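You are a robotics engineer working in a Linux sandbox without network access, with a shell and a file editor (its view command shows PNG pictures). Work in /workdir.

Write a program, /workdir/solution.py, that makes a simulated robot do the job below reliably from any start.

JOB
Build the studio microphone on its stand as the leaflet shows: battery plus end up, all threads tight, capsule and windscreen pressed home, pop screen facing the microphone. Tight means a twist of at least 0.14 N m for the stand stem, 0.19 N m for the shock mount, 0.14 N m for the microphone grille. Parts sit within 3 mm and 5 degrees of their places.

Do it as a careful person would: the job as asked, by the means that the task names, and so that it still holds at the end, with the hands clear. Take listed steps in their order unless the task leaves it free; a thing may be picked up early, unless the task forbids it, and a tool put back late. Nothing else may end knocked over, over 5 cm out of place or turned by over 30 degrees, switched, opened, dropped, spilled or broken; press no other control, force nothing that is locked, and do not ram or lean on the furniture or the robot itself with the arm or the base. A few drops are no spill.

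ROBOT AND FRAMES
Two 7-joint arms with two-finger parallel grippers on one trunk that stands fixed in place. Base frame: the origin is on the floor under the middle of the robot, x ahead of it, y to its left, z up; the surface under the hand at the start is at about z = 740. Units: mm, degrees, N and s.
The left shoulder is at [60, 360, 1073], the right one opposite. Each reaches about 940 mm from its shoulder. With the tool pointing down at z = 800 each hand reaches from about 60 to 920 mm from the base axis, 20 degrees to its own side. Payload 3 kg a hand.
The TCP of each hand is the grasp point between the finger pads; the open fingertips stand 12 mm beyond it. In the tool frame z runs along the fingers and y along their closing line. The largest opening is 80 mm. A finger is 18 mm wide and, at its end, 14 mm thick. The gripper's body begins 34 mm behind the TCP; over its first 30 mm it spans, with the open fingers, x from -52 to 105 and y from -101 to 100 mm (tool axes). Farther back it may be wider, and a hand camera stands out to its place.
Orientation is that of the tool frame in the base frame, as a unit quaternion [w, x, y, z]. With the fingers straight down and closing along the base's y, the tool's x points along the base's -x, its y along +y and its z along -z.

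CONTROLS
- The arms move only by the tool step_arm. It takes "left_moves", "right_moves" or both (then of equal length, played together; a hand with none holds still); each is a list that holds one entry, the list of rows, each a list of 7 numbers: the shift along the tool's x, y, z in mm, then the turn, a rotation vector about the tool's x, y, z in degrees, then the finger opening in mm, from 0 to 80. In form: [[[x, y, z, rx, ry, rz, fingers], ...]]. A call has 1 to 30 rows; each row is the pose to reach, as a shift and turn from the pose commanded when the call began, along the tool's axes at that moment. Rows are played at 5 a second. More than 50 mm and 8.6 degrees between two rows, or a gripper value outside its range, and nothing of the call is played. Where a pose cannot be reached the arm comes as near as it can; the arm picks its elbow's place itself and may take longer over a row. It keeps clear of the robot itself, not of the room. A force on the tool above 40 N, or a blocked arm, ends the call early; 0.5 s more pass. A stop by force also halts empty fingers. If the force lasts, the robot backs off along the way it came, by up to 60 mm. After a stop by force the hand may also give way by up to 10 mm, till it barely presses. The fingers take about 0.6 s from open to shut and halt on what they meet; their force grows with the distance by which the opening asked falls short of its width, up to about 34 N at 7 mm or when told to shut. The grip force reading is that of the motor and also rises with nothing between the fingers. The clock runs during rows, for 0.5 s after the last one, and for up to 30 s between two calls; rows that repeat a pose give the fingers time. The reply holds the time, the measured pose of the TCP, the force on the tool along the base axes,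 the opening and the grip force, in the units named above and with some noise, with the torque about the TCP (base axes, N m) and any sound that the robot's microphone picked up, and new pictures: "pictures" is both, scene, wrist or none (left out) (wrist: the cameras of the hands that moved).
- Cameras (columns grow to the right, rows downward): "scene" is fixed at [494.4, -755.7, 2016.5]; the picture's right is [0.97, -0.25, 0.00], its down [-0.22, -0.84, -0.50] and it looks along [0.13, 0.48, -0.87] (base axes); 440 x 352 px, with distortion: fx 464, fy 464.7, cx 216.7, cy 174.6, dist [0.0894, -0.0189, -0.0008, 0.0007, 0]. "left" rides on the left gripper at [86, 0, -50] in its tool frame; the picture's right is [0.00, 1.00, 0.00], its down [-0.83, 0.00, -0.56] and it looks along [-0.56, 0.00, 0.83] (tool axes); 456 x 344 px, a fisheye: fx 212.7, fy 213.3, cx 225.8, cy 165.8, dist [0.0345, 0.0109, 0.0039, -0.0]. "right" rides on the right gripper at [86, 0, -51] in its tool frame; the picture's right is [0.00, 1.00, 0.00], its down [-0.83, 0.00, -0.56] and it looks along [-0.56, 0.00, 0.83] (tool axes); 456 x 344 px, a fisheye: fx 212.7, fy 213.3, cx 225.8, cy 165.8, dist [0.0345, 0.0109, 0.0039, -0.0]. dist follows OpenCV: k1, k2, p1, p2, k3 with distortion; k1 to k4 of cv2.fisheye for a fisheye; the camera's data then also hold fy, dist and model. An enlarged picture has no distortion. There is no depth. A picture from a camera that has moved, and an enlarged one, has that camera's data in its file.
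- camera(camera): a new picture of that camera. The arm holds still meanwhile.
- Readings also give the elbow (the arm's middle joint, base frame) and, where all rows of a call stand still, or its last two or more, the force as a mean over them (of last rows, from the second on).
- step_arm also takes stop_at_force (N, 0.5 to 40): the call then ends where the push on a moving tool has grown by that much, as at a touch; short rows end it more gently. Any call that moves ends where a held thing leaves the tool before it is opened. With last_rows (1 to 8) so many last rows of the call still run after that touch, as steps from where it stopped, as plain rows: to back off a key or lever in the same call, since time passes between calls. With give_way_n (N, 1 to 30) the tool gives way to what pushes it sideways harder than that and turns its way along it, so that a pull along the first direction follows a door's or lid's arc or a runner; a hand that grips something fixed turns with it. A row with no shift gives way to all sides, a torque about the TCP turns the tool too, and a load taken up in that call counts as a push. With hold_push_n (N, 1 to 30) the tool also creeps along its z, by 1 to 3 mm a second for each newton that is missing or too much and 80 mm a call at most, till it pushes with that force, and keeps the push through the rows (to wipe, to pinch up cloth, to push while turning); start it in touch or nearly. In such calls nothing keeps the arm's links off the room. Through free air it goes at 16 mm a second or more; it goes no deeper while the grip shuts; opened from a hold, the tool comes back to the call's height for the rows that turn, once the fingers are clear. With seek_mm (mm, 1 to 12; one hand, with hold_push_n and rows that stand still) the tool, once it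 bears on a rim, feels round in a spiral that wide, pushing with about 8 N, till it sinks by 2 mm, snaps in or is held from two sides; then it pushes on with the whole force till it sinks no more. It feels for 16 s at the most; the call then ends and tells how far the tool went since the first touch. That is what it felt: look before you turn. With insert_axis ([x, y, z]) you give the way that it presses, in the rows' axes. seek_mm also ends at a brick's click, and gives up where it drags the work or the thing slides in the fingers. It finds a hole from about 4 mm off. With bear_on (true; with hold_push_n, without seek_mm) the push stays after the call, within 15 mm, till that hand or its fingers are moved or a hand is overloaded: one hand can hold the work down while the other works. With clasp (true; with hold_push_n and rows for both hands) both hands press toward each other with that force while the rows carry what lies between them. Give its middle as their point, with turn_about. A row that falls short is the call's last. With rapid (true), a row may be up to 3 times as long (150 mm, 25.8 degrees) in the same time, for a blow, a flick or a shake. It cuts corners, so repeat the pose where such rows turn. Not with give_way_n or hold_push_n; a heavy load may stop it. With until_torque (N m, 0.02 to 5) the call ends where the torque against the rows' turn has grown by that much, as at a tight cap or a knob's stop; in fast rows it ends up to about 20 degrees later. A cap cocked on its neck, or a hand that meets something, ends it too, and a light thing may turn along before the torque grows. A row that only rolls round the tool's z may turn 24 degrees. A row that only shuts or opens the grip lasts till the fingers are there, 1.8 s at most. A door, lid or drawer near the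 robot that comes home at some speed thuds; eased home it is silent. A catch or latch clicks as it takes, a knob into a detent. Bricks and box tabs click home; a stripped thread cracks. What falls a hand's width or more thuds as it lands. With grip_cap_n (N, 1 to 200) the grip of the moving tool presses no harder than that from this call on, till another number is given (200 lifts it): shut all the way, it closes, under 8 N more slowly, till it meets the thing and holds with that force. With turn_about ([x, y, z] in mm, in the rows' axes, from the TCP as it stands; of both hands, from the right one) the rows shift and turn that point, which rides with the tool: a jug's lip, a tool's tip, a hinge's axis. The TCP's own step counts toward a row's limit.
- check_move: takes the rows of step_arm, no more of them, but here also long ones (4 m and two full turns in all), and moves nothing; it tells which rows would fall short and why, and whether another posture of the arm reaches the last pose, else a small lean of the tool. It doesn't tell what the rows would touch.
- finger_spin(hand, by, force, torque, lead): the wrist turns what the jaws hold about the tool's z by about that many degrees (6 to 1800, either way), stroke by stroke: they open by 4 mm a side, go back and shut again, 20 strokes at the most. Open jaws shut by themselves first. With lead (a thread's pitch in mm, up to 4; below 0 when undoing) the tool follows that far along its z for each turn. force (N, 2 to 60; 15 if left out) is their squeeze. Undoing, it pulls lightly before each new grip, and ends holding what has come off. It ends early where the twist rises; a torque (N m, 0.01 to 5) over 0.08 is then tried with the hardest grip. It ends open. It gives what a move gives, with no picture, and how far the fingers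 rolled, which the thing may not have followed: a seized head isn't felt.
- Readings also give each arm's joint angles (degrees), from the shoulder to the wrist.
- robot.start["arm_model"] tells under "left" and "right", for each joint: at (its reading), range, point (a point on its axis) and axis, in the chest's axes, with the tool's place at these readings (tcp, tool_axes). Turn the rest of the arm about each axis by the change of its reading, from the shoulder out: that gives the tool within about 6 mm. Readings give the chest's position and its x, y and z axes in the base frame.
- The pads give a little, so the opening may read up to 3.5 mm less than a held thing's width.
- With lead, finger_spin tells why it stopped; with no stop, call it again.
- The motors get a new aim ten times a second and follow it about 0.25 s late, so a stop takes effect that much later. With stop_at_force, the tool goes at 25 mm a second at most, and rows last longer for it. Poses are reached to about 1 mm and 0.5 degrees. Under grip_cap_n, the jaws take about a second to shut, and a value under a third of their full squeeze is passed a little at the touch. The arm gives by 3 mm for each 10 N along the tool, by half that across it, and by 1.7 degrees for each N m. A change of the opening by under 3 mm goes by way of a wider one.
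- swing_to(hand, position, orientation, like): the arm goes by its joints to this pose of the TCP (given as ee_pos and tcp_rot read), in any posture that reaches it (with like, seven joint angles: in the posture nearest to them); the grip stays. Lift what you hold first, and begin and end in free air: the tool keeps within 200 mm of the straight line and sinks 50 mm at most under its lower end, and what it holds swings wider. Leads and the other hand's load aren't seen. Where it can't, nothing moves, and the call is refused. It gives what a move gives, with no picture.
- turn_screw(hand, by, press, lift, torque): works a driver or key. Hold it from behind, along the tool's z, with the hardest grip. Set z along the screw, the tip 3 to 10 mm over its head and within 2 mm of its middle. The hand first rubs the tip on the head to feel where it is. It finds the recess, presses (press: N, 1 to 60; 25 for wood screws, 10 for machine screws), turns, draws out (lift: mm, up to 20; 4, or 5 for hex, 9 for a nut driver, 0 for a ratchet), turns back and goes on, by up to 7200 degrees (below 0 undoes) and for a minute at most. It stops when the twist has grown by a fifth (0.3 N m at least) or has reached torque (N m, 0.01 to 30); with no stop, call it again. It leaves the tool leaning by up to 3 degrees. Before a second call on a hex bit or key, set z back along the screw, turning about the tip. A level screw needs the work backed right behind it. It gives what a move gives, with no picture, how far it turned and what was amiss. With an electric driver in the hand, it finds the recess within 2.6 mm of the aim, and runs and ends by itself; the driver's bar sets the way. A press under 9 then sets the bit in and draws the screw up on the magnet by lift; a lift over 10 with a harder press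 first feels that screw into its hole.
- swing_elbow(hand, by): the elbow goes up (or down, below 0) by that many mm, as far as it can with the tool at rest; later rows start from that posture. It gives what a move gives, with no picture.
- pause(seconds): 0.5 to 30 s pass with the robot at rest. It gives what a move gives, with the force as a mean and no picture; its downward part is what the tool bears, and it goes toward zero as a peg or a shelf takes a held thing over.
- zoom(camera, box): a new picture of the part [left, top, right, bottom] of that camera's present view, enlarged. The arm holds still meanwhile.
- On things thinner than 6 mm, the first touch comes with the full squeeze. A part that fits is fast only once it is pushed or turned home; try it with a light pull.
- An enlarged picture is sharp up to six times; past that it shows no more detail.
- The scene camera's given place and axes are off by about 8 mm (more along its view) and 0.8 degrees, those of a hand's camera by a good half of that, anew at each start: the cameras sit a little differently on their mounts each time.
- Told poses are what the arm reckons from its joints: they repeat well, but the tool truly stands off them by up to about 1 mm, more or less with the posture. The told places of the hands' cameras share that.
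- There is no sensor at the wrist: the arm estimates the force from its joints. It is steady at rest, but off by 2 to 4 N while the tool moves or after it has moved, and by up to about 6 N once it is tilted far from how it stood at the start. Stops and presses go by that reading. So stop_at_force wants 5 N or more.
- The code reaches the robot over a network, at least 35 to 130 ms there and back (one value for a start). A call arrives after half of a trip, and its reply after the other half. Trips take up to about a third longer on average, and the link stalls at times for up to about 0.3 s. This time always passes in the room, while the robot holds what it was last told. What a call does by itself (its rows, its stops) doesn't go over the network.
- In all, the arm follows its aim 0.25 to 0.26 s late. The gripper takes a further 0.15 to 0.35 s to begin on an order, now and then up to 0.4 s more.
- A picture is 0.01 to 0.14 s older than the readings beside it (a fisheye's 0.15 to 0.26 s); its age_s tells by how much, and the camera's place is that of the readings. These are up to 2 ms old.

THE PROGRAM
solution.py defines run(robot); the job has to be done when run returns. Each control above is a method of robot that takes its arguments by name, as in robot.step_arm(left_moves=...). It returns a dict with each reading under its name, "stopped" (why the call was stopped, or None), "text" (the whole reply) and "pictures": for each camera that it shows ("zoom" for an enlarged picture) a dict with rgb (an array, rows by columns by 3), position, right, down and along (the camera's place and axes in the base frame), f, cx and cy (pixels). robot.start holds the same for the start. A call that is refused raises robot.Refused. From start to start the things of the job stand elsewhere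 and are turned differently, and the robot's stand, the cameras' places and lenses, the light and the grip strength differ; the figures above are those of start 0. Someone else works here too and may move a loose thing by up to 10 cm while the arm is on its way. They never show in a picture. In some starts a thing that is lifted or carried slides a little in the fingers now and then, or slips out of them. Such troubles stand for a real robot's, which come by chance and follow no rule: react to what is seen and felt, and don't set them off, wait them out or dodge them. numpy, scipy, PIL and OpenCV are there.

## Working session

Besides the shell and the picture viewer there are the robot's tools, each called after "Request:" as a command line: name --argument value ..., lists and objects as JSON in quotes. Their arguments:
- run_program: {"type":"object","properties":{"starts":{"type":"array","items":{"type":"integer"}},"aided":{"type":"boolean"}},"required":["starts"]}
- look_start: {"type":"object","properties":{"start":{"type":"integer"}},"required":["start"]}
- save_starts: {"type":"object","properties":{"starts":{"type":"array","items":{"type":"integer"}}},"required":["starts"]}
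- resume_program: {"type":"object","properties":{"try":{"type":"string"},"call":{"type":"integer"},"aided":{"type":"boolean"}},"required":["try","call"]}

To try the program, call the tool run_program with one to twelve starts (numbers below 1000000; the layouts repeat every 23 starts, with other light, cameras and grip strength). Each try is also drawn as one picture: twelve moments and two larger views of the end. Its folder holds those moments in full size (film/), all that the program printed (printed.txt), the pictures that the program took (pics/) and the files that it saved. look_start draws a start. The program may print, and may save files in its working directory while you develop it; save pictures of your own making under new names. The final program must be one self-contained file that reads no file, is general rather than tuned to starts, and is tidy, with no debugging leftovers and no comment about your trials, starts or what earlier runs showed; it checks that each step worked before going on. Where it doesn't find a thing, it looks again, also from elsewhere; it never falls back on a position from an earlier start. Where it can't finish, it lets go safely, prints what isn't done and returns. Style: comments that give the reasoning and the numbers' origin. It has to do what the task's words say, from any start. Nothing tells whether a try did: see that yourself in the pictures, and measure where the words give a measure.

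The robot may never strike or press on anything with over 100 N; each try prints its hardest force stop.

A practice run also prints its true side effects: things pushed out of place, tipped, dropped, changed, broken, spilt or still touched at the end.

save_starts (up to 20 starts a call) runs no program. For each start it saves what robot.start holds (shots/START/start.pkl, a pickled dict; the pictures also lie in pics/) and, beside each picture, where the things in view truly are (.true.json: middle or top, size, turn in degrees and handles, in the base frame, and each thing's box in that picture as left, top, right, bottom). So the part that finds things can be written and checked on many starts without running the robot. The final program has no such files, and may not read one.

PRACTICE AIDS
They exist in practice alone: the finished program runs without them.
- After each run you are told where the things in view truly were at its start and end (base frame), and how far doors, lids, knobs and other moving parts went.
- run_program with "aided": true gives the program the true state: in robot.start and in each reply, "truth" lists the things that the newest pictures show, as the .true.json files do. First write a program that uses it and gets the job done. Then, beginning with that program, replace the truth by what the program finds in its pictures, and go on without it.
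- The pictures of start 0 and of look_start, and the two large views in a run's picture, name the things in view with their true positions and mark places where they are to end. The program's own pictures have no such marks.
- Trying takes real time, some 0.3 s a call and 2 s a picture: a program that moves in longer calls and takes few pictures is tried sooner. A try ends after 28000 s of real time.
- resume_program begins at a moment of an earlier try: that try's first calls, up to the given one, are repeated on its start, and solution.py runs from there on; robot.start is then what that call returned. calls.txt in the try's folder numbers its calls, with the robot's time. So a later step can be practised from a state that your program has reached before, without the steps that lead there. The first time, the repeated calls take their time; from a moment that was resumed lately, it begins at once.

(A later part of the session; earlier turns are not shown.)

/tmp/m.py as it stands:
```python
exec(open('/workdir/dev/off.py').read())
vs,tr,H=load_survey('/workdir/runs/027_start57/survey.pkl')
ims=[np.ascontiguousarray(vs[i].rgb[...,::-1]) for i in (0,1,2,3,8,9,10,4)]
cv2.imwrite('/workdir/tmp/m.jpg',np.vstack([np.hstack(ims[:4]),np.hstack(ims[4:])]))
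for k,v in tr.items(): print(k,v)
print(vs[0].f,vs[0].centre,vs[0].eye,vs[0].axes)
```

```bash
cd /workdir && cat src/c_hand.py
```

```text
# ---------------------------------------------------------------- the hands

CAMERA_AT = np.array([86.0, 0.0, -50.0])    # in the tool frame, from the task
CAMERA_PITCH = 56.0                         # it looks this far below level with the tool upright
# From the robot's arm model: the links, the way from the TCP back to the wrist's last bend,
# and that bend's offset from the tool's axis.
UPPER_ARM, FOREARM, TOOL_LENGTH, WRIST_OFFSET = 326.6, 392.8, 207.0, 88.0


def attitude(yaw, tilt):
    """Tool axes with the closing line level: the camera looks along the bearing `yaw`, and the
    fingers lean that way by `tilt` from straight down (below 0 they lean back at the camera)."""
    return rot(yaw * UP) @ rot([0, -tilt, 0]) * [-1, 1, -1]


def backed(pose, back, up=0.0):
    """The pose drawn back along the fingers, and raised."""
    return pose + [*(up * UP - back * attitude(*pose[3:])[:, 2]), 0, 0]


class Hand:
    """One arm. A pose is five numbers: the TCP's x, y, z, then yaw and tilt."""

    def __init__(self, robot, side):
        self.robot, self.side = robot, side
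        self.outward = 1 if side == "left" else -1
        self.shoulder = np.add(robot.start["chest position"],
                               robot.start["arm_model"][side]["point"][0])
        self.mount = np.zeros(6)        # correction of the camera's told place and axes
        self.table_tint = self.held = self.other = self.rest_joints = None
        self.read(robot.start)
        self.grip = min(self.width, 80.0)
        start = robot.start["pictures"][side]
        self.lens = start["f"], np.array([start["cx"], start["cy"]]), start["dist"][0]
        self.picture_size = np.array(start["rgb"].shape[1::-1])
        self.camera_axes = self.axes.T @ np.array([start[k] for k in ("right", "down", "along")]).T

    def pose_of(self, pos, axes):
        """The pose with these axes, or many at once. Its yaw is the one within the range of the
        last joint, which goes 209 degrees inward from the arm's own direction and 119 outward."""
        yaw, middle = bearing(axes[..., 1]) - 90, bearing(pos - self.shoulder) - 45 * self.outward
        tilt = np.degrees(np.arctan2(dot(axes[..., 2], level(yaw)), -axes[..., 2, 2]))
        return np.array([*pos.T, middle + wrap(yaw - middle), tilt]).T

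    def posture(self, poses):
        """The arm with its elbow up at each of these poses: how awkward that is (inf: out of
        reach), where its wrist and elbow are, and how far the wrist is bent."""
        tcp, yaw, tilt = poses[:, :3], poses[:, 3], np.radians(poses[:, 4:])
        x = -np.cos(tilt) * level(yaw) - np.sin(tilt) * UP
        z = np.sin(tilt) * level(yaw) - np.cos(tilt) * UP
        flange, elbow = tcp - TOOL_LENGTH * z, self.shoulder + 200 * UP
        for _ in range(3):
            offset = unit(elbow - flange - dot(elbow - flange, z)[:, None] * z)
            wrist = flange + WRIST_OFFSET * offset
            span, way = length(wrist - self.shoulder), unit(wrist - self.shoulder)
            along = np.minimum((span ** 2 + UPPER_ARM ** 2 - FOREARM ** 2) / (2 * span), UPPER_ARM)
            elbow = (self.shoulder + along[:, None] * way
                     + np.sqrt(UPPER_ARM ** 2 - along ** 2)[:, None] * unit(UP - way[:, 2:] * way))
        bend = np.degrees(np.arctan2(dot(elbow - wrist, offset), dot(wrist - elbow, z)))
        turn = (yaw - bearing(tcp - self.shoulder)) * self.outward
        roll = np.degrees(np.arctan2(dot(np.cross(x, offset), z), dot(x, offset))) * self.outward
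        roll = turn + wrap(roll - turn)
        cost = (np.abs(poses[:, 4]) / 2 + np.abs(roll) / 10
                + np.maximum(span - 705, 0) + np.maximum(30 - bend, 0))
        cost[(span > UPPER_ARM + FOREARM - 2) | (np.abs(roll + 45) > 152) | (bend < 0)] = np.inf
        return cost, wrist, elbow, bend

    def balls(self, pose):
        """Balls that cover the wrist and the forearm, each as x, y, z and radius."""
        _, (wrist,), (elbow,), (bend,) = self.posture(pose[None])
        z = attitude(*pose[3:])[:, 2]
        flange = pose[:3] - TOOL_LENGTH * z
        offset = unit(wrist - flange)
        side, balls = np.cross(offset, z), [(*(pose[:3] - back * z), 52) for back in (165, 245)]
        # The forearm bulges out beside the wrist, on the right with either arm. The robot
        # avoids a straight wrist by rolling it to either side.
        for way, bulge in ((offset, side), (side, -offset), (-side, offset))[:3 if bend < 25 else 1]:
            wrist = flange + WRIST_OFFSET * way
            arm = elbow - wrist
            balls += [(*wrist, 60), (*(wrist + 80 * bulge), 52), (*(wrist + 80 * bulge + arm / 4), 38),
                      *((*(wrist + share * arm), 65) for share in (0.5, 0.75, 1))]
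        return np.array(balls)

    def read(self, reply):
        self.reply = reply
        self.pos = np.array(reply[self.side + "_ee_pos"], float)
        self.axes = Rotation.from_quat(np.roll(reply[self.side + "_tcp_rot"], -1)).as_matrix()
        self.pose = self.pose_of(self.pos, self.axes)
        self.width = reply[self.side + "_width"]
        self.joints = reply[self.side + "_joint angles"]
        self.twist = reply[self.side + "_torque"][2]
        if self.held:
            self.held.put(self.pos + self.axes @ self.held_at, self.axes @ self.held_axes)

    def hold(self, thing):
        """From now on the thing rides with the tool, as it stands now."""
        self.held = thing
        self.held_at = (thing.pos - self.pos) @ self.axes
        self.held_axes = self.axes.T @ thing.axes

    def call(self, control, **arguments):
        reply = getattr(self.robot, control)(**arguments)
        for hand in (self, self.other):
            hand.read(reply)
        if self.held and self.width < self.held_width - 4:
            lost, self.held = self.held, None
            lost.pos = None
            raise Setback(f"the {lost.name} slipped out of the fingers")
        return reply

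    def step(self, rows, **options):
        """Plays rows of shifts and turns with the present grip. Returns why it was stopped."""
        rows = [[float(v) for v in (*row, self.grip)] for row in rows]
        return self.call("step_arm", **{self.side + "_moves": [rows]}, **options)["stopped"]

    def rows(self, poses):
        return [(*(pose[:3] - self.pos) @ self.axes, *rotvec(self.axes.T @ attitude(*pose[3:])))
                for pose in poses]

    def move(self, *poses, step=35.0, rest=0, **options):
        """Goes in straight lines through the poses, `step` mm a row, and rests some rows.
        Returns why it was stopped."""
        path = [self.pose]
        for pose in poses:
            way = pose - path[-1]
            count = max(length(way[:3]) / step, length(way[3:]) / 7.5)
            path += list(np.linspace(path[-1], pose, int(count) + 2)[1:])
        path = path[1:] + path[-1:] * rest
        for first in range(0, len(path), 30):
            stopped = self.step(self.rows(path[first:first + 30]), **options)
            if stopped:
                return stopped
        return None

    def go(self, *poses, within=1.5, **options):
        """A move through free air, which has to arrive."""
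        for path in (poses, poses[-1:]):
            stopped = self.move(*path, rest=1, **options)
            if stopped:
                raise Setback(f"the {self.side} hand was stopped: {stopped}")
            if length((self.pose - poses[-1]) * [1, 1, 1, 0.7, 0.7]) < within:
                return
        if length(self.pose - poses[-1]) > 2 * within:
            raise Setback(f"the {self.side} hand falls short of its goal")

    def slide_in(self, pose, way):
        """Brings the open fingers round something, going the last `way` along them, gently."""
        self.go(backed(pose, way), within=6)
        if self.move(pose, step=5, rest=1, stop_at_force=10):
            raise Setback(f"the {self.side} hand met something")
        if length(self.pose - pose) > 1:
            self.go(pose)

    def roll_to(self, yaw, step, pitch=0.0, **options):
        """Turns the upright hand about its own axis, following a thread of this pitch.
        Returns why it was stopped."""
        angle = self.pose[3] - yaw
        angles = np.linspace(0, angle, int(abs(angle) / step) + 2)[1:]
        return self.step([(0, 0, a * pitch / 360, 0, 0, a) for a in angles], **options)

    def straighten(self):
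        """At the rest pose: takes the elbow back to where it first was there. It drifts aside
        in strongly tilted moves, and `posture` would no longer hold."""
        self.rest_joints = self.rest_joints or self.joints
        if np.abs(np.subtract(self.joints, self.rest_joints)).max() > 10:
            self.call("swing_to", hand=self.side, position=self.reply[self.side + "_ee_pos"],
                      orientation=self.reply[self.side + "_tcp_rot"], like=self.rest_joints)

    def fingers(self, opening, **options):
        self.grip = float(np.clip(opening, 0, 80))
        self.step([np.zeros(6)], **options)

    def close(self, width, squeeze):
        """Shuts the fingers on something this wide; the pads give by up to 3.5 mm."""
        self.fingers(0, grip_cap_n=squeeze)
        self.held_width = self.width
        if not width - 4.5 < self.width < width + 3:
            raise Setback(f"the fingers shut to {self.width} mm, not {width}")

    def gripper(self):
        thing = Thing("gripper", gripper_shapes(round(self.width)))
        thing.put(self.pos, self.axes)
        return thing

    def zoom(self, point, radius):
        """An enlarged picture of what lies within `radius` of the point."""
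        f, centre, k1 = self.lens
        q = ((point - self.pos) @ self.axes - CAMERA_AT) @ self.camera_axes
        angle = np.arctan2(length(q[:2]), q[2])
        middle = centre + f * angle * (1 + k1 * angle ** 2) * unit(q[:2])
        # Six times is all the detail that there is; past 130 pixels the corners stretch badly.
        half = np.clip(f * np.arctan(radius / length(q)), self.picture_size[0] / 12, 130)
        middle = np.clip(middle, half, self.picture_size - half)
        box = [float(v) for v in (*(middle - half), *(middle + half))]
        picture = self.robot.zoom(camera=self.side, box=box)["pictures"]["zoom"]
        return View(picture, self, [self.gripper(), self.other.gripper()])
```

```bash
cd /workdir && cat src/d_plan.py
```

```text
# ---------------------------------------------------------------- planning

APPROACH = 50.0         # a hand comes and leaves along its fingers for this far
# A hold in the part's own frame, with the fingers' opening on the way there.
Grasp = namedtuple("Grasp", "cost width opening tcp axes")
# A hand's pose for a hold. It uses the part's symmetry `turn`, and stays `lift` too high.
Stance = namedtuple("Stance", "cost pose turn lift", defaults=(None, 0, 0))
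Plan = namedtuple("Plan", "cost hand grasp pick place")


@functools.cache
def grasps(part):
    """Every way to hold the part with enough of it between the pads and none at the palm."""
    found, tilts = [], (0, 10, 18, 26, 34, 42, 48, 56, 65, 90, 115, 135)
    for grip in part.grips:
        for height, tilt, side, aside in itertools.product(grip.heights, tilts, (1, -1),
                                                           (0, 5, 9, 11.5)):
            facing = rot(grip.phase * UP)
            axes = facing @ attitude(0, side * tilt)
            tcp = height * UP - grip.back * axes[:, 2] - side * aside * facing[:, 0]
            overlap = 0 if aside else 18
            if grip.band:
                # The pads are 18 mm square and reach 12 mm beyond the TCP.
                axis = (np.arange(*grip.band)[:, None] * UP - tcp) @ axes
                overlap = (np.abs(axis[:, ::2] - [0, 3]) < 9).all(1).sum()
            if overlap < 6 or (tilt == 0 and side < 0) or (tilt < 30 and aside > 5):
                continue
            local, shapes = (part.own_skin - tcp) @ axes, gripper_shapes(round(grip.width) + 2)
            room = np.array([shape.distance(local).min() for shape in shapes])
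            if room[:6].min() > 3 and room[6:].min() > 0:
                cost = aside + max(0, 14 - overlap) / 2 + 2 * grip.heights.index(height)
                found += [Grasp(cost + extra, grip.width, round(grip.width) + gap, tcp, axes)
                          for gap, extra in ((14, 0), (8, 12))]
    return found


@functools.cache
def symmetries(period):
    turns = np.arange(0, 360, period or 15)
    return turns, np.array([rot(turn * UP) for turn in turns])


@functools.cache
def gripper_points(opening):
    return np.vstack([shape.skin(40) for shape in gripper_shapes(opening)])


class Planner:
    """Chooses hands, holds and ways that keep clear of everything."""

    def __init__(self, hands, things, parts):
        self.hands, self.things, self.parts = hands, things, parts
        self.area, self.walls = None, []

    def fence_in(self):
        """What stands beside the kit is not known, so the hands keep within 90 mm of the kit's
        own area, unless they are 160 mm over the table."""
        spread = np.vstack([thing.skin()[:, :2] for thing in self.things
                            if thing.pos is not None and thing.tint])
        self.area = low, high = spread.min(0), spread.max(0)
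        self.walls = [Block((low[0], high[1] + 90, 0), (1300, 1200, TABLE + 160)),
                      Block((low[0], -1200, 0), (1300, low[1] - 90, TABLE + 160))]

    def obstacles(self, *but):
        return np.vstack([thing.skin() for thing in self.things
                          if thing not in but and thing.pos is not None])

    def room(self, hand, pose, opening, obstacles):
        """How far the arm at this pose stays from everything, less a margin: 1.5 mm for the
        fingers, whose place is measured, 5 mm for the hand's body, 10 for the arm."""
        axes, balls = attitude(*pose[3:]), hand.balls(pose)
        outline = gripper_points(opening) @ axes.T + pose[:3]
        margin = np.where(gripper_points(opening)[:, 2] > -30, 1.0, 5.0)
        room = min((outline[:, 2] - margin).min(), (balls[:, 2] - balls[:, 3]).min() - 10) - TABLE
        if room < 0:
            return room
        room = 40.0
        for wall in self.walls:
            # A wall is only a guess, so it is given a wide berth where that is possible.
            room = min(room, wall.distance(outline).min() / 4,
                       (wall.distance(balls[:, :3]) - balls[:, 3]).min() / 4)
        local = obstacles[cdist([pose[:3] + axes @ [25, 0, -70]], obstacles)[0] < 170]
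        local = (local - pose[:3]) @ axes
        local = local[(np.abs(local - [25, 0, -100]) < [105, 130, 140]).all(1)]
        for shape, margin in zip(gripper_shapes(opening), [5] * 6 + [1.5] * 4):
            room = min(room, shape.distance(local).min(initial=50) - margin)
        return min(room, (cdist(balls[:, :3], obstacles[::7]).min(1) - balls[:, 3]).min() - 10)

    def risk(self, hand, pose, grasp, mate, obstacles):
        """The cost of being close to things at a hold, coming open and leaving shut, or the
        other way round: inf where the arm would touch. Being close to the mate costs nothing."""
        least, shut = np.inf, round(grasp.width)
        for back, up, opening in ((0, 0, grasp.opening), (0, 0, shut), (25, 0, grasp.opening),
                                  (APPROACH, 0, grasp.opening), (0, 25, shut), (0, 60, shut),
                                  (APPROACH, 50, grasp.opening), (0, 110, shut)):
            least = min(least, self.room(hand, backed(pose, back, up), opening, obstacles))
            if least < 0 or self.room(hand, backed(pose, back, up), opening, mate) < 0:
                return np.inf
        return 25 / (1 + least / 4)

    @staticmethod
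    def watch_pose(hand, point):
        """Where a hand looks at a point of the stand from its own side, clear of the other
        hand and 270 mm over the table."""
        yaw, eye_height = -50 * hand.outward, max(point[2] + 130, TABLE + 300)
        tilt = CAMERA_PITCH - 10 - np.degrees(np.arctan2(eye_height - point[2], 380))
        eye = np.array([*(point - 380 * level(yaw))[:2], eye_height])
        return np.array([*(eye - attitude(yaw, tilt) @ CAMERA_AT), yaw, tilt])

    def stances(self, hand, part, grasp, pos, axes, watched=False):
        """The reachable stances for this hold on the part at this place, cheapest first."""
        turns, turned = symmetries(part.period)
        tools = axes @ turned @ grasp.axes
        poses = hand.pose_of(pos + axes @ turned @ grasp.tcp, tools)
        costs, wrists, _, _ = hand.posture(poses)
        costs[(np.abs(tools[:, 2, 1]) > 0.1) | (tools[:, 2, 2] > -0.3)] = np.inf
        if watched:
            # Two cameras measure best when they look square to each other, and a camera that
            # is tipped forward sees only the top of what its hand holds.
            watch = self.watch_pose(hand.other, pos)
            costs += 25 * np.abs(level(poses[:, 3]) @ level(watch[3])) + 90 * (poses[:, 4] < -1)
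            costs[length(wrists - watch[:3]) < 270] = np.inf
        return [Stance(costs[i], poses[i], turns[i]) for i in np.argsort(costs) if costs[i] < np.inf]

    def safest(self, hand, part, grasp, stances, limit=np.inf, slide=0):
        """The stance that is cheapest with its risk, if under `limit`; else one without a pose."""
        best = Stance(np.inf)
        around = stances and stances[0].cost < limit and (
            part.mate.skin(), self.obstacles(part, part.mate))
        for cost, pose, turn, _ in stances:
            if cost >= min(limit, best.cost):
                break
            for lift in range(0, slide + 1, 2):
                total = cost + lift / 2 + self.risk(hand, backed(pose, 0, lift), grasp, *around)
                if total < min(limit, best.cost):
                    best = Stance(total, backed(pose, 0, lift), turn, lift)
                if total < np.inf:
                    break
        return best

    def transfer(self, part, pos, axes, limit=np.inf, final=False):
        """The cheapest plan under `limit` that takes the part to this place, or None."""
        options, best = [], None
        for grasp, hand in itertools.product(grasps(part), self.hands):
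            picks = self.stances(hand, part, grasp, part.pos, part.axes)
            places = picks and self.stances(hand, part, grasp, pos, axes, final)
            if places:
                options.append((grasp.cost + picks[0].cost + places[0].cost,
                                hand, grasp, picks, places))
        for least, hand, grasp, picks, places in sorted(options, key=lambda option: option[0]):
            if least >= limit:
                break
            pick = self.safest(hand, part, grasp, picks, limit - grasp.cost - places[0].cost)
            if pick.pose is not None:
                place = self.safest(hand, part, grasp, places, limit - grasp.cost - pick.cost,
                                    part.slide if final else 0)
                if place.pose is not None:
                    limit = grasp.cost + pick.cost + place.cost
                    best = Plan(limit, hand, grasp, pick, place)
        return best

    def direct(self, part, limit=np.inf):
        """The plan that takes the part to its place once the earlier parts are in theirs."""
        earlier = [(p, p.pos, p.axes) for p in self.parts[:self.parts.index(part)]]
        for other, _, _ in earlier:
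            other.put(*other.place(other.seat))
        plan = self.transfer(part, *part.place(part.stop), limit, final=True)
        for other, pos, axes in earlier:
            other.pos, other.axes = pos, axes
        return plan

    def rests(self, part):
        """Poses of the part on the table, well away from other things and near both arms."""
        low, high = self.area
        spots = grid(np.arange(low[0] + 30, high[0], 15), np.arange(low[1], high[1], 15), [TABLE])
        free = cKDTree(self.obstacles(part)[:, :2]).query(spots[:, :2])[0]
        near = np.sort([length((spots - hand.shoulder)[:, :2]) for hand in self.hands], axis=0)
        merit = np.minimum(free, 100) - np.maximum(near[1] - 740, 0) / 4 - np.abs(near[0] - 620) / 8
        merit[free < part.size + 15] = -np.inf
        for _ in range(8):
            spot = spots[merit.argmax()]
            if merit.max() == -np.inf:
                return
            merit[length(spots - spot) < 70] = -np.inf
            yield spot, np.eye(3)
            offset, tipped = part.rest(90)
            for hand in self.hands:
                # A lying part is best picked up with its foot away from the arm.
                facing = rot((bearing(spot - hand.shoulder) + 180) * UP)
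                yield spot + facing @ offset, facing @ tipped

    def detour(self, part, limit):
        """A plan that only moves the part to a spot from where it can be taken better, if both
        moves together cost less than `limit`. Returns it with the part's pose there."""
        now, best = (part.pos, part.axes), None
        if limit < 60 or not self.transfer(part, *now, limit):
            return None
        for count, rest in enumerate(list(self.rests(part))):
            if best and count % 3 == 0 and limit < 200:
                break
            first = self.transfer(part, *rest, limit - 30)
            if first:
                part.put(*rest)
                second = self.direct(part, limit - first.cost)
                part.put(*now)
                if second:
                    limit, best = first.cost + second.cost, (first, rest)
        return best

    def skyline(self, but):
        """How high things reach over each square of 10 mm. Loose things count as 100 mm wider,
        since someone may have moved them that far."""
        tops = np.full((140, 240), TABLE, np.float32)
        for points, berth in [*((thing.skin(), 10 if thing.tint else 3) for thing in self.things
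                                if thing.pos is not None and thing is not but),
                              *((wall.skin(10), 0) for wall in self.walls)]:
            layer = np.zeros_like(tops)
            np.maximum.at(layer, self.squares(points), points[:, 2])
            disc = cv2.getStructuringElement(cv2.MORPH_ELLIPSE, (2 * berth + 3,) * 2)
            tops = np.maximum(tops, cv2.dilate(layer, disc))
        return tops

    @staticmethod
    def squares(points):
        return tuple(np.clip(points[:, :2] // 10 + [0, 120], 0, [139, 239]).astype(int).T)

    def route(self, hand, goal):
        """Poses that go up, across and down until they are over the goal, 20 mm over everything.
        A load is kept as low as it can be."""
        way, tops = goal - hand.pose, self.skyline(hand.held)
        path = np.linspace(hand.pose, goal, int(max(length(way[:2]) / 30, length(way[3:]) / 7)) + 2)
        points = gripper_points(round(hand.width))
        if hand.held:
            load = thin(hand.held.own_skin, 150) @ hand.held_axes.T + hand.held_at
            points = np.vstack([points, load])
        underside, needed = unit(grid([-1, 0, 1], [-1, 0, 1], [-0.6])), []
        for pose in path:
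            arm = np.vstack([points @ attitude(*pose[3:]).T + pose[:3],
                             *(ball[:3] + ball[3] * underside for ball in hand.balls(pose))])
            needed.append(pose[2] + 20 + (tops[self.squares(arm)] - arm[:, 2]).max())
        if not hand.held:
            needed = np.maximum(np.add(needed, 10), path[:, 2])
        needed = np.r_[max(needed[0], hand.pos[2]), needed, max(needed[-1], goal[2])]
        # One rise and one descent, each a step early or late, since the arm cuts corners.
        path[:, 2] = np.minimum(np.maximum.accumulate(needed)[2:],
                                np.maximum.accumulate(needed[::-1])[::-1][:-2])
        return path

    def stroke(self, hand, part):
        """The longest free turn of an upright hand round the part: its first and last yaw."""
        tcp, obstacles = part.point(part.thread.height), self.obstacles(part)
        opening, best, run = round(part.grips[0].width) + 12, [], []
        for yaw in bearing(tcp - hand.shoulder) + np.arange(96, -97, -6):
            pose = np.array([*tcp, yaw, 0])
            free = hand.posture(pose[None])[0][0] < np.inf and self.room(
                hand, backed(pose, 0, part.seat - part.level), opening, obstacles) > 3
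            run = run + [yaw] if free else []
            best = max(best, run, key=len)
        if len(best) < 6:
            raise Setback(f"there is no room to turn the {part.name}")
        return best[0], best[-1]

    def steadying(self, hand, body):
        """A level pose that takes the body between the name cube and the ring, camera down."""
        obstacles, options = self.obstacles(body), []
        for yaw, short in itertools.product(-hand.outward * np.arange(10, 150, 5), (3, 5, 7)):
            pose = np.array([*(body.point(79.5) - short * level(yaw)), yaw, 90])
            room = min(self.room(hand, backed(pose, back, up), 50, obstacles)
                       for back, up in ((0, 0), (40, 0), (80, 0), (80, 50)))
            if room > 0:
                options.append((hand.posture(pose[None])[0][0] + abs(abs(yaw) - 75) / 3 + 3 * short
                                + 25 / (1 + room / 4), pose))
        cost, pose = min(options, key=lambda option: option[0], default=(np.inf, None))
        if cost == np.inf:
            raise Setback(f"the {hand.side} hand can't hold the body")
        return pose
```

```bash
cd /workdir && cat src/e_job.py
```

```text
# ---------------------------------------------------------------- the job

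SEEN = 0.45             # the support at which a thing counts as seen; bare table gives under 0.3
TRIES = 6               # for each step


class Job:
    def __init__(self, robot):
        self.robot = robot
        self.hands = left, right = Hand(robot, "left"), Hand(robot, "right")
        left.other, right.other = right, left
        self.base, self.stand, self.leaflet, self.parts = make_kit()
        self.things = [self.base, self.stand, self.leaflet, *self.parts]
        self.planner = Planner(self.hands, self.things, self.parts)
        self.stack, self.done = [self.base], []
        self.surveys, self.in_doubt, self.doubted, self.grasp = 0, True, set(), None

    # ---- getting about

    def travel(self, hand, goal):
        hand.go(*self.planner.route(hand, goal), goal)

    def park(self, hand):
        """Takes the hand to its own side, where the other arm can't meet it."""
        home = np.array([400, 540 * hand.outward, 1080, 0, 0])
        if length(hand.pose - home) > 3:
            self.travel(hand, home)
            hand.straighten()

    def approach(self, hand, goal):
        """Goes to a pose among the things, after a look from above that none has been moved."""
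        path = self.planner.route(hand, goal)
        if path[-1, 2] > goal[2] + 30:
            hand.go(*path, within=20)
            path, view = [], hand.zoom(goal[:3] - 30 * UP, 200)
            for thing in (self.base, self.stand, *self.parts):
                if thing not in (*self.stack[1:], *self.doubted, hand.held) and thing.pos is not None:
                    self.check_unmoved(view, thing)
        hand.go(*path, goal)

    def check_unmoved(self, view, thing):
        if len(view.visible_edges([thing], self.things)[0]) > 0.6 * len(thing.edges(view.eye)[0]):
            was = thing.pos, thing.axes
            support = confirm([view], thing, self.things)
            thing.put(*was)
            if support < 0.3:
                self.doubted.add(thing)
                raise Setback(f"the {thing.name} is not where it was")

    def withdraw(self):
        """Gets both hands out from among the things, with nothing left in them."""
        for hand in sorted(self.hands, key=lambda hand: (bool(hand.held), hand.pose[4])):
            if hand.held:
                self.put_aside(hand)
            elif hand.pos[2] < 1040 and self.surveys:
                hand.fingers(hand.width + 12)
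                hand.move(backed(hand.pose, 60), step=15)
            self.park(hand)

    # ---- finding things

    def survey(self):
        """Finds everything on the table. Each survey looks from other places than the last."""
        x, aside = ((560, 0), (620, -70), (530, 60))[self.surveys % 3]
        views, far_views = [], []
        for hand in self.hands:
            for y in hand.outward * (np.array([540, 360, 180, 0]) + aside):
                hand.go(np.array([x, y, 1100, 0, 0]), within=5)
                views.append(hand.zoom(np.array([x + 140, y, TABLE]), 250))
                if self.leaflet.pos is None and abs(y) < 430:
                    far_views.append(hand.zoom(np.array([1000, y, TABLE + 90]), 350))
            table = grid(np.arange(600, 900, 10), y + np.arange(-150, 150, 10), [TABLE])
            hand.table_tint = np.median(sample(views[-1].tints, views[-1].pixels(table)), 0)
            self.park(hand)
        self.surveys += 1
        self.find_base(views)
        if far_views:
            self.find_leaflet(far_views)
        loose = [thing for thing in (self.stand, *self.parts) if thing not in self.stack]
        for thing in loose:
            if thing.pos is not None and confirm(views, thing, self.things) < SEEN:
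                thing.pos = None
        # The post and the pop screen come first, since they hide much of what is behind them.
        for thing in sorted(loose, key=lambda thing: thing not in (self.stand, *self.parts[-2:])):
            if thing.pos is None:
                self.find(views, thing)
        self.planner.fence_in()

    def find_base(self, views):
        if self.base.pos is None or confirm(views, self.base, self.things) < SEEN:
            for thing in self.stack:
                thing.pos = None
            self.find(views, self.base)
        if self.base.pos is None:
            raise Setback("the base is not to be seen")
        for hand in self.hands:
            if not hand.mount.any():
                self.calibrate(hand)
        self.restack()

    def restack(self):
        self.base.pos[2] = TABLE
        for part in self.stack[1:]:
            part.put(*part.place(part.seat if part in self.done else part.stop))

    def calibrate(self, hand):
        """Finds how the camera sits on the hand, from pictures of the base taken all round."""
        way, views = (self.base.pos - hand.shoulder) * [1, 1, 0], []
        for short, yaw, tilt in ((130, 0, 25), (60, 0, 0), (60, -80, 0), (60, -160, 0)):
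            x, y, _ = hand.shoulder + unit(way) * min(length(way) - short, 780)
            hand.go(np.array([x, y, TABLE + 195, bearing(way) + yaw * hand.outward, tilt]), within=5)
            views.append(hand.zoom(self.base.point(15), 100))
            register(views[-1], [self.base], [], 7)
        support, = settle(views, [Slack([self.base], (5, 5, 0), (0, 0, 1))], [], [0.3] * 4, hand,
                          (1.5, 1.2, 0.7, 0.4, 0.3))
        if support < SEEN:
            hand.mount = np.zeros(6)
            raise Setback("the base is not where it was")
        self.park(hand)

    def find_leaflet(self, views):
        """It stands somewhere behind the kit, and matters only as an obstacle."""
        leaflet, fits = self.leaflet, []
        for y in self.base.pos[1] + np.arange(-300, 301, 100):
            leaflet.put([self.base.pos[0] + 210, y, TABLE], rot([0, LEAFLET_LEAN, 0]))
            for doubt in (40, 10):
                sweep(views, Slack([leaflet], (doubt, doubt, 0), (0, 0, doubt / 6)), [])
            support, = settle(views, [Slack([leaflet], (3, 3, 0), (0, 0, 1))], [], reaches=(8, 5))
            fits.append((support, leaflet.pos, leaflet.axes))
        leaflet.put(*max(fits, key=lambda fit: fit[0])[1:])

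    def find(self, views, thing):
        """Looks for a thing on the parts stand's holders, then all over the table: standing,
        and if that doesn't fit well, lying and upside down."""
        holder = dict(zip(self.parts[-2:], (HOLDER, PEG))).get(thing)
        if holder and self.stand.pos is not None:
            thing.put(self.stand.pos + self.stand.axes @ holder, self.stand.axes)
            if confirm(views, thing, self.things, 1.0, 1.0) > 0.4:
                return
        step = max(4, thing.size / 12)
        spots = grid(np.arange(510, 1000, step), np.arange(-640, 640, step), [TABLE])
        for plate, top in ((self.stand, 9), (self.base, 16)):
            if plate is not thing and plate.pos is not None:
                spots[plate.distance(spots + 5 * UP) < 0, 2] += top
        best = (SEEN, None, np.eye(3))
        for lean in (0, 90, 180) if thing in self.parts else (0,):
            if best[0] < 0.68:
                best = max(best, search(views, thing, self.things, spots, lean), key=lambda f: f[0])
        _, thing.pos, thing.axes = best

    # ---- carrying

    def pick(self, part, plan):
        hand, self.grasp = plan.hand, plan.grasp
        self.park(hand.other)
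        hand.fingers(plan.grasp.opening)
        self.approach(hand, backed(plan.pick.pose, APPROACH))
        view = hand.zoom(part.middle, part.size + 12)
        if confirm([view], part, self.things, 2.5) < SEEN:
            raise Setback(f"the {part.name} is not where it was")
        axes = part.axes @ rot(plan.pick.turn * UP)
        pose = hand.pose_of(part.pos + axes @ plan.grasp.tcp, axes @ plan.grasp.axes)
        hand.slide_in(pose, APPROACH - 10)
        hand.close(plan.grasp.width, part.squeeze)
        # The pads draw the part's axis to the middle between them, and square it up.
        part.put(part.pos - (part.pos - hand.pos) @ hand.axes[:, 1] * hand.axes[:, 1],
                 hand.axes @ plan.grasp.axes.T)
        hand.hold(part)
        hand.go(backed(hand.pose, 0, 30), step=10, within=3)

    def let_go(self, hand):
        hand.held = None
        hand.fingers(self.grasp.opening)
        hand.go(backed(hand.pose, APPROACH), step=15, within=3)

    def set_down(self, hand, pose, rest):
        part = hand.held
        self.approach(hand, backed(pose, 0, 20))
        hand.move(backed(pose, 0, -3), step=1.5, stop_at_force=7)
        self.let_go(hand)
        part.put(*rest)

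    def put_aside(self, hand):
        part = hand.held
        for rest in self.planner.rests(part):
            stances = self.planner.stances(hand, part, self.grasp, *rest)
            pose = self.planner.safest(hand, part, self.grasp, stances).pose
            if pose is not None:
                return self.set_down(hand, pose, rest)
        raise Setback(f"there is no room to put the {part.name} down")

    def make_handy(self, part, limit):
        """Moves the part to a better spot, if that is worth it. Returns whether it did."""
        detour = part.pos is not None and self.planner.detour(part, limit)
        if detour:
            plan, rest = detour
            self.pick(part, plan)
            self.set_down(plan.hand, plan.place.pose, rest)
        return bool(detour)

    # ---- fitting

    def look_at_stack(self, hands, focus, radius):
        """A picture from each hand. The stack's place is then known as the first hand reckons,
        and the other view is shifted to agree."""
        views = [hand.zoom(focus, radius) for hand in hands]
        sweep(views[:1], Slack(self.stack, (2, 2, 0.4)), self.things)
        for view in views[1:]:
            register(view, self.stack, self.things)
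        return views

    def align(self, hand, part, gap):
        """Measures the held part against its mate, and brings it `gap` over the mouth."""
        focus = (part.place(part.mouth)[0] + part.point(min(part.height, 40))) / 2
        views = self.look_at_stack((hand, hand.other), focus, max(45, part.radius + 25))
        frame = rot(hand.pose[3] * UP)
        # A part that slides in the fingers goes down, and may swing about the closing line.
        slid = Slack([part], (2, 0, 5), (0, 3, 0), frame, hand.pos)
        sweep(views, slid, self.things)
        if np.abs(slid.change).max() < 2.5:
            slid.undo()
        held = Slack([part], (1, 0.5, 1), (0.4, 2 if slid.change.any() else 0.5, 0), frame, hand.pos)
        mate = Slack([part.mate], (0.7, 0.7, 0.5), (0, 0, 0.5 if part.mate.period else 0))
        supports = settle(views, [held, mate], self.things, [0, 1], reaches=(1.5, 1, 0.6, 0.4, 0.3))
        if supports.min() < 0.35:
            hand.read(hand.reply)
            raise Setback(f"the {part.name} or its place is not where it should be")
        hand.hold(part)
        pose = hand.pose_of(hand.pos, rot((part.yaw - part.skew) * UP) @ hand.held_axes.T)
        pose[:3] = part.place(part.mouth + gap)[0] - attitude(*pose[3:]) @ hand.held_at
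        hand.go(pose, step=6)

    def fit(self, part, plan):
        """Carries the part to its mate, pushes it on and lets it go."""
        hand, release = plan.hand, part.stop + plan.place.lift
        self.pick(part, plan)
        self.approach(hand, backed(plan.place.pose, 0, part.mouth + 20 - release))
        self.travel(hand.other, self.planner.watch_pose(hand.other, part.place(part.mouth)[0]))
        self.align(hand, part, 4)
        for _ in range(4):
            self.align(hand, part, 1.5)
            # Going 5 mm past the stop builds up the push, which takes less than 8 N to snap home.
            depth = part.level - release + (0 if plan.place.lift else 5)
            hand.move(backed(hand.pose, 0, -depth), step=2, rest=1, stop_at_force=12)
            if part.level < release + 2.5:
                return self.let_go(hand)
            hand.go(backed(hand.pose, 0, part.mouth + 4 - part.level), step=5, within=3)
        raise Setback(f"the {part.name} doesn't go on")

    def find_on_mate(self, hands, part):
        """Measures how far down on its mate the part is; its pos is None if it isn't there."""
        part.put(*part.place(part.stop))
        views = self.look_at_stack(hands, part.middle, part.size + 25)
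        fits = []
        for height in np.arange(part.seat, part.mouth + 3, 6):
            part.put(*part.place(height))
            slack = Slack([part], (0.4, 0.4, 1.5), (0, 0, 4 if part.period else 0))
            sweep(views, slack, self.things)
            support, = settle(views, [slack], self.things)
            fits.append((support, part.pos, part.axes))
        _, part.pos, part.axes = max([(0.35, None, np.eye(3)), *fits], key=lambda fit: fit[0])

    def add(self, part):
        """One of the leaflet's steps, but for the turning."""
        if part.pos is None:
            for hand in self.hands:
                self.travel(hand, self.planner.watch_pose(hand, part.place(part.mouth)[0]))
            self.find_on_mate(self.hands, part)
        for _ in range(3):
            if part.pos is None:
                raise Setback(f"the {part.name} is not to be seen")
            if part.is_on():
                self.stack.append(part)
                return
            plan = self.planner.direct(part)
            if self.make_handy(part, plan.cost - 70 if plan else np.inf):
                plan = self.planner.direct(part)
            if not plan:
                raise Setback(f"no hand can take the {part.name} where it is")
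            self.fit(part, plan)
            self.find_on_mate((plan.hand, plan.hand.other), part)
        raise Setback(f"the {part.name} doesn't stay in its place")

    # ---- threads

    def steady(self, hand, body):
        """Takes hold of the body, which would turn in its cup along with the grille."""
        self.park(hand.other)
        hand.fingers(50)
        pose, was = self.planner.steadying(hand, body), body.pos
        self.travel(hand, backed(pose, 80))
        views = self.look_at_stack([hand], body.point(60), 60)
        if settle(views, [Slack(self.stack, (1, 1, 0.3))], self.things)[0] < SEEN:
            raise Setback("the stand is not where it was")
        hand.slide_in(pose + [*(body.pos - was), 0, 0], 60)
        hand.close(body.grips[0].width, 60)

    def screw(self, part):
        """Turns the part down its thread, stroke by stroke, and tightens it."""
        hand = min(self.hands, key=lambda hand: length(part.pos - hand.shoulder))
        width, (pitch, height, squeezes) = part.grips[0].width, part.thread
        held_back = part.mate.mate and not part.mate.thread if part.mate in self.parts else False
        if held_back:
            self.steady(hand.other, part.mate)
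        else:
            self.park(hand.other)
        first, last = self.planner.stroke(hand, part)
        middle = (first + last) / 2
        hand.fingers(width + 12)
        self.travel(hand, np.array([*part.point(height + 40), middle, 0]))
        views = self.look_at_stack([hand], part.middle, part.size + 25)
        if settle(views, [Slack([part], (0.7, 0.7, 0.5))], self.things)[0] < SEEN:
            raise Setback(f"the {part.name} is not where it was")
        hand.slide_in(np.array([*part.point(height), middle, 0]), 30)
        # Two turns more than the thread's length allow for finding its start.
        to_go = 360 * ((part.stop - part.seat) / pitch + 2)
        while True:
            if to_go < 0:
                raise Setback(f"the {part.name} doesn't tighten")
            hand.roll_to(first, 24)
            hand.close(width, squeezes[0])
            stiff = hand.roll_to(last, 12, pitch, until_torque=0.2)
            to_go -= max(first - hand.pose[3], 60)
            hand.fingers(width + 12)
            if stiff:
                hand.roll_to(max(middle, last + 30), 24)
                tight = self.tighten(hand, width, squeezes[1])
                hand.fingers(width + 12)
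                if tight:
                    break
        hand.go(backed(hand.pose, APPROACH), step=15, within=10)
        self.stack.remove(part)
        self.find_on_mate([hand], part)
        seated = part.pos is not None and abs(part.level - part.seat) < 2
        self.stack.append(part)
        if held_back:
            self.park(hand)
            hand.other.fingers(50)
            hand.other.go(backed(hand.other.pose, 80), step=15)
        if not seated:
            raise Setback(f"the {part.name} is stiff, but not down on its seat")

    @staticmethod
    def tighten(hand, width, squeeze):
        """Turns on in small steps to twice the 0.19 N m that the job asks at most. The seat is
        stiff, and the loose base would turn along at 0.7 N m. Returns whether it got there."""
        idle, firm = hand.twist, 0
        hand.close(width, squeeze)
        for _ in range(20):
            hand.step([(0, 0, 0, 0, 0, 2)] * 2)
            twist = hand.twist - idle
            firm += (twist > 0.36) + (twist > 0.5)
            if firm >= 2:
                return True
        return False

    # ---- the whole

    def persist(self, step, *arguments):
        """Does a step. After a setback the hands draw back, look round and try again."""
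        for tries_left in reversed(range(TRIES)):
            try:
                if self.in_doubt:
                    self.withdraw()
                    self.survey()
                    self.in_doubt = False
                return step(*arguments)
            except (Setback, self.robot.Refused) as setback:
                print("setback:", setback)
                self.in_doubt = True
                if not tries_left:
                    raise

    def take_stock(self):
        """Returns the parts that the growing stand would put out of reach."""
        missing = [part.name for part in self.parts if part.pos is None]
        if missing and self.surveys < 3:
            raise Setback("not found: " + ", ".join(missing))
        return [part for part in self.parts if part.pos is not None and not self.planner.direct(part)]

    def build(self):
        awkward = self.persist(self.take_stock)
        for part in self.parts:
            awkward = [other for other in awkward
                       if other is not part and not self.persist(self.make_handy, other, np.inf)]
            self.persist(self.add, part)
            if part.thread:
                self.persist(self.screw, part)
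            self.done.append(part)
            self.restack()
            print("in place:", part.name)
        for hand in self.hands:
            self.persist(self.park, hand)


def run(robot):
    job = Job(robot)
    try:
        job.build()
    except (Setback, robot.Refused):
        with contextlib.suppress(Setback, robot.Refused):
            job.withdraw()
        print("not done:", ", ".join(part.name for part in job.parts if part not in job.done))
```

```bash
cd /workdir && cat dev/common.py dev/full.py dev/m.py dev/off.py dev/plan_off.py; ls runs | tail -8
```

```text
# ---- dev helpers
import pickle, time
TRUE={'stand stem':'stem','shock mount':'shock mount','microphone body':'body','name cube':'name cube','green battery':'battery','orange channel ring':'ring','microphone capsule':'capsule','microphone grille':'grille','red windscreen':'windscreen','square post':'post','pop screen':'pop screen','microphone stand base':'base','microphone parts stand':'parts stand'}
np.set_printoptions(precision=2,suppress=True,linewidth=200)
def LOG(*a):
    with open('log.txt','a') as o: print(*a,file=o)
class Count:
    truth={}
    def __init__(s,robot,n=0): s._r=robot; s.n=n; s.start=robot.start; s.Refused=robot.Refused; s.take(robot.start)
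    def take(s,r):
        for t in r.get('truth') or []: Count.truth[TRUE.get(t['name'],t['name'])]=t
    def __getattr__(s,k):
        f=getattr(s._r,k)
        def g(**kw):
            s.n+=1; r=f(**kw); s.take(r)
            side='right' if 'right_moves' in kw or 'right' in (kw.get('hand'),kw.get('camera')) else 'left'
            ex=[l[:170] for l in r['text'].split('\n') if not l.startswith(('clock','left_','right_','chest','stops so far')) and 'joints allow' not in l]
            if k=='zoom': LOG(s.n,k,side[0])
            elif side+'_ee_pos' in r: LOG(s.n,k[:5],side[0],r['clock'],r[side+'_ee_pos'],'F',r[side+'_force'],'T',r[side+'_torque'][2],'w',r[side+'_width'],[round(j) for j in r[side+'_joint angles']],*ex)
            else: LOG(s.n,k,*ex)
            return r
        return g
import sys,os
RESUME=None
_n=[0]; QUIET=[0]; JOB=[None]
def draw(views,things,others,tag):
    ims=[]
    for v in views:
        im=np.ascontiguousarray((255*(v.rgb[...,::-1]/255.)**.7).astype(np.uint8))
        for t,col in zip(things,[(0,255,0),(0,0,255),(255,128,0),(0,255,255),(255,0,255)]*4):
            if t.pos is None: continue
            for u in v.pixels(v.visible_edges([t],others)[0]): cv2.circle(im,tuple(int(x) for x in np.round(u*8)),6,col,-1,cv2.LINE_AA,3)
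        ims.append(cv2.resize(np.ascontiguousarray(im[::-1,::-1]),(456,456)))
    im=np.hstack(ims); cv2.putText(im,tag,(3,30),0,.5,(0,255,255))
    _n[0]+=1; cv2.imwrite('fit_%03d.jpg'%_n[0],im); return 'fit_%03d'%_n[0]
def tr(t):
    q=Count.truth.get(t.name)
    return q and 'true %s z%s yaw %s tilt %s'%(q['centre'][:2],q['foot_top_z'][0],q['yaw'],q['tilt'])
def state(j):
    return dict(n=j.robot.n,T=[(t.pos,t.axes) for t in j.things],H=[dict(mount=h.mount,table_tint=h.table_tint,rest_joints=h.rest_joints,grip=h.grip,pos=h.pos,axes=h.axes,pose=h.pose,width=h.width,held=h.held and h.held.name,held_at=getattr(h,'held_at',None),held_axes=getattr(h,'held_axes',None)) for h in j.hands],stack=[t.name for t in j.stack],done=[t.name for t in j.done],surveys=j.surveys,area=j.planner.area,walls=[(w.at,w.half) for w in j.planner.walls])
os.makedirs('v',exist_ok=True)
_zoom=Hand.zoom
def zoom(self,point,radius):
    v=_zoom(self,point,radius); j=JOB[0]; v.n=j.robot.n
    pickle.dump(dict(state(j),side=self.side,png=cv2.imencode('.png',v.rgb)[1],pic=dict(f=v.f,cx=v.centre[0],cy=v.centre[1],position=v.told_eye,right=v.told_axes[:,0],down=v.told_axes[:,1],along=v.told_axes[:,2]),truth=dict(Count.truth)),open('v/%04d.pkl'%v.n,'wb'))
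    return v
Hand.zoom=zoom
_settle=settle
def settle(views,slacks,others,*a,**k):
    s=_settle(views,slacks,others,*a,**k); who=sys._getframe(1).f_code.co_name
    if who=='confirm': who=sys._getframe(2).f_code.co_name
    if who in('align','pick','screw','steady','calibrate'):
        f=draw(views,[t for sl in slacks for t in sl.things],others,who)
        LOG('   #',who,f,s,*[(sl.things[0].name,sl.change) for sl in slacks],'shift',views[-1].shift)
        if who=='align':
            p=slacks[0].things[0]; LOG('   # off',p.pos-p.place(p.mouth)[0],'lean %.1f skew %.1f'%(p.lean,p.skew),'held_at',(p.pos-views[0].hand.pos)@views[0].hand.axes-views[0].hand.held_at,tr(p))
    elif who in('check_unmoved','find_on_mate','find_leaflet'):
        t=slacks[0].things[0]; LOG('   #',who,t.name,s,t.pos,'%.1f'%t.yaw)
    return s
def hook(name,after=None):
    f=getattr(Job,name)
    def g(self,*a):
        LOG('>>',name,*[getattr(x,'name',None) or getattr(x,'side',None) or (x.hand.side+' cost %.0f pick %s place %s lift %d tcp %s op %d'%(x.cost,x.pick.pose,x.place.pose,x.place.lift,x.grasp.tcp,x.grasp.opening) if isinstance(x,Plan) else '') for x in a],'cpu %.0f'%time.process_time())
        r=f(self,*a)
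        if after: after(self,r,*a)
        return r
    setattr(Job,name,g)
def after_survey(j,r):
    for t in j.things: LOG('   #',t.name,t.pos,'yaw %.1f lean %.0f'%(t.yaw,t.lean),tr(t))
    LOG('   # mounts',j.hands[0].mount,j.hands[1].mount)
def after_look(j,views,*a): j.last=views
def after_mate(j,r,hands,p): LOG('   # on mate',draw(j.last,[p,p.mate],j.things,'on mate'),p.pos is not None and ('level %.2f (seat %.1f stop %.1f)'%(p.level,p.seat,p.stop),p.pos-p.place(p.level)[0],'skew %.1f'%p.skew),tr(p),'base',j.base.pos,tr(j.base))
hook('survey',after_survey); hook('look_at_stack',after_look); hook('find_on_mate',after_mate)
for n in 'pick fit set_down put_aside withdraw steady'.split(): hook(n)
_persist=Job.persist
def persist(self,step,*a):
    if step.__name__ in('add','screw') and not self.in_doubt:
        self.hands[0].call('pause',seconds=.5)
        pickle.dump(dict(state(self),start={k:v for k,v in self.robot.start.items()}),open('v/ck_%s_%s.pkl'%(step.__name__,a[0].name.split()[-1]),'wb')); LOG('>> CK',step.__name__,a[0].name,self.robot.n)
    return _persist(self,step,*a)
Job.persist=persist
_print=print
def print(*a,**k):
    _print(*a,**k)
    if 'file' not in k: LOG('!!',*a)
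def restore(j,st):
    N={t.name:t for t in j.things}
    for t,(p,a) in zip(j.things,st['T']): t.pos,t.axes=p,a
    for h,d in zip(j.hands,st['H']):
        for k in('mount','table_tint','rest_joints','grip'): setattr(h,k,d[k])
    j.stack[:]=[N[n] for n in st['stack']]; j.done=[N[n] for n in st['done']]; j.surveys=st['surveys']; j.in_doubt=False
    j.planner.area=st['area']; j.planner.walls=[Block(a-h,a+h) for a,h in st['walls']]
_run=run; _init=Job.__init__
def init(self,robot): _init(self,robot); JOB[0]=self
Job.__init__=init
def run(robot):
    if not RESUME: return _run(Count(robot))
    st=pickle.load(open('/workdir/runs/'+RESUME,'rb')); now=robot.start; robot=Count(robot,st['n']); robot.start=st['start']
    j=Job(robot); restore(j,st)
    for h in j.hands: h.read(now)
    for p in j.parts:
        if p in j.done: continue
        if p not in j.stack: j.persist(j.add,p)
        if p.thread: j.persist(j.screw,p)
        j.done.append(p); j.restack(); print('in place:',p.name)
    for h in j.hands: j.park(h)
"""m.py dir scale cols n... : montage of fit pictures"""
import sys,cv2,numpy as np
d,sc,cols=sys.argv[1],float(sys.argv[2]),int(sys.argv[3]); t=[]
for n in sys.argv[4:]:
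    im=cv2.imread('%s/fit_%03d.jpg'%(d,int(n)))
    for k in range(im.shape[1]//456): x=im[:,k*456:(k+1)*456].copy(); cv2.putText(x,n,(3,60),0,.8,(0,255,255),2); t.append(cv2.resize(x,None,fx=sc,fy=sc,interpolation=cv2.INTER_AREA))
while len(t)%cols: t.append(t[0]*0)
cv2.imwrite('/workdir/tmp/m.jpg',np.vstack([np.hstack(t[i:i+cols]) for i in range(0,len(t),cols)]),[1,88])
"""offline helpers"""
import pickle,glob,json,time,sys
exec(open('/workdir/main.py').read())
np.set_printoptions(precision=2,suppress=True,linewidth=200)
TRUE={'stand stem':'stem','shock mount':'shock mount','microphone body':'body','name cube':'name cube','green battery':'battery','orange channel ring':'ring','microphone capsule':'capsule','microphone grille':'grille','red windscreen':'windscreen','square post':'post','pop screen':'pop screen','microphone stand base':'base','microphone parts stand':'parts stand'}
class FH:
    def __init__(s,side,mount): s.side,s.mount=side,mount
def load_views(d):
    H={k:FH(k,d.get('mount',{}).get(k,np.zeros(6))) for k in ('left','right')}; vs=[]
    for side,pic,gs in d['views']:
        v=View(pic,H[side],[])
        for p,a in gs:
            g=Thing('gripper',gripper_shapes(80)); g.put(p,a); v.grippers.append(g)
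        vs.append(v)
    return vs,H
def crop(v,things,others,P,r,size=400):
    c=v.pixels(P); h=r*v.scale(P); k=size/(2*h); M=np.array([[k,0,size/2-k*c[0]],[0,k,size/2-k*c[1]]])
    im=cv2.warpAffine(np.ascontiguousarray((255*(v.rgb[...,::-1]/255.)**.7).astype(np.uint8)),M,(size,size),flags=cv2.INTER_CUBIC)
    for t,col in zip(things,[(0,255,0),(0,0,255),(255,128,0),(0,255,255),(255,0,255)]*4):
        p=v.visible_edges([t],others)[0]
        for u in v.pixels(p): cv2.circle(im,tuple(int(x) for x in np.round((M@[*u,1])*8)),7,col,-1,cv2.LINE_AA,3)
    return np.ascontiguousarray(im[::-1,::-1])
exec(open('/workdir/dev/off.py').read())
TT=json.load(open('/workdir/tmp/truth.json')); LF=json.load(open('/workdir/tmp/leaf.json'))
class RB: start=pickle.load(open('/workdir/shots/7/start.pkl','rb'))
def world(s):
    L,R=Hand(RB,'left'),Hand(RB,'right'); L.other,R.other=R,L
    base,stand,leaf,parts=make_kit(); O=[base,stand,leaf,*parts]; N={t.name:t for t in O}
    for ss in (s,s+23):
        for k,t in TT.get(str(ss),{}).items():
            if k in TRUE: N[TRUE[k]].put([*t['centre'][:2],t['foot_top_z'][0]],rot(t['yaw']*UP))
    if stand.pos is None and parts[9].pos is not None: stand.put(parts[9].pos-parts[9].axes@HOLDER,parts[9].axes)
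    x,y,yaw=LF[str(s)]; leaf.put([x,y,740],rot(yaw*UP)@rot([0,30,0]))
    P=Planner((L,R),O,parts); P.fence_in()
    P.foreign=np.vstack([Lathe([(0,0),(r,0),(r,h),(0,h)],at=base.pos+[dx,dy,0]).skin() for dx,dy,r,h in((40,-500,25,150),(-60,-540,30,18),(45,-590,19,118))])
    return P,base,stand,parts
def ps(P,p):
    w=P.walls; P.walls=[]; f=min(P.room(p.hand,backed(st.pose,b),p.grasp.opening,P.foreign) for st in (p.pick,p.place) for b in (0,50)); P.walls=w
    return '%s %3.0f pick y%.0f t%.0f  place y%.0f t%.0f  tcp %s op %d lift %d'%(p.hand.side[0],p.cost,*p.pick.pose[3:],*p.place.pose[3:],p.grasp.tcp.round().astype(int)[::2],p.grasp.opening-p.grasp.width,p.place.lift)+(' FOREIGN %.0f'%f if f<25 else '')
if __name__=='__main__':
  for s in map(int,sys.argv[1:]):
    P,base,stand,parts=world(s); print('== layout',s,base.pos,[t.name for t in parts if t.pos is None]); t0=time.time()
    awkward=[p for p in parts if p.pos is not None and not P.direct(p)]; print('  awkward',[p.name for p in awkward],'%.0fs'%(time.time()-t0))
    for part in parts:
        t0=time.time()
        for a in list(awkward):
            d=P.detour(a,np.inf)
            if d: print('  EARLY',a.name,a.pos,'->',d[1][0].round(),'lean %.0f'%np.degrees(np.arccos(d[1][1][2,2])),ps(P,d[0]),'%.0fs'%(time.time()-t0)); a.put(*d[1]); awkward.remove(a)
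        if part in awkward: awkward.remove(part)
        if part.pos is not None:
            p=P.direct(part); d=p and P.detour(part,p.cost-70)
            if d: print('  RELAY',part.name,part.pos,'->',d[1][0].round(),ps(P,d[0]),'instead of',ps(P,p)); part.put(*d[1]); p=P.direct(part)
            if p: print('  %-11s'%part.name,ps(P,p),'D%.0f'%length((part.pos-p.hand.shoulder)[:2]),'%.0fs'%(time.time()-t0),flush=True)
            else: print('  FAIL',part.name,part.pos,'%.0fs'%(time.time()-t0),flush=True)
        part.put(*part.place(part.stop))
        if part.thread:
            h=min(P.hands,key=lambda h:length(part.pos-h.shoulder))
            try: print('     arc',h.side[0],np.round(P.stroke(h,part)),P.steadying(h.other,parts[2]).round() if part.name=='grille' else '')
            except Setback as e: print('  FAIL',e)
        part.put(*part.place(part.seat))
028_start46
028_start49
028_start51
028_start56
028_start57
029_start2
030_start9
031_start9
```

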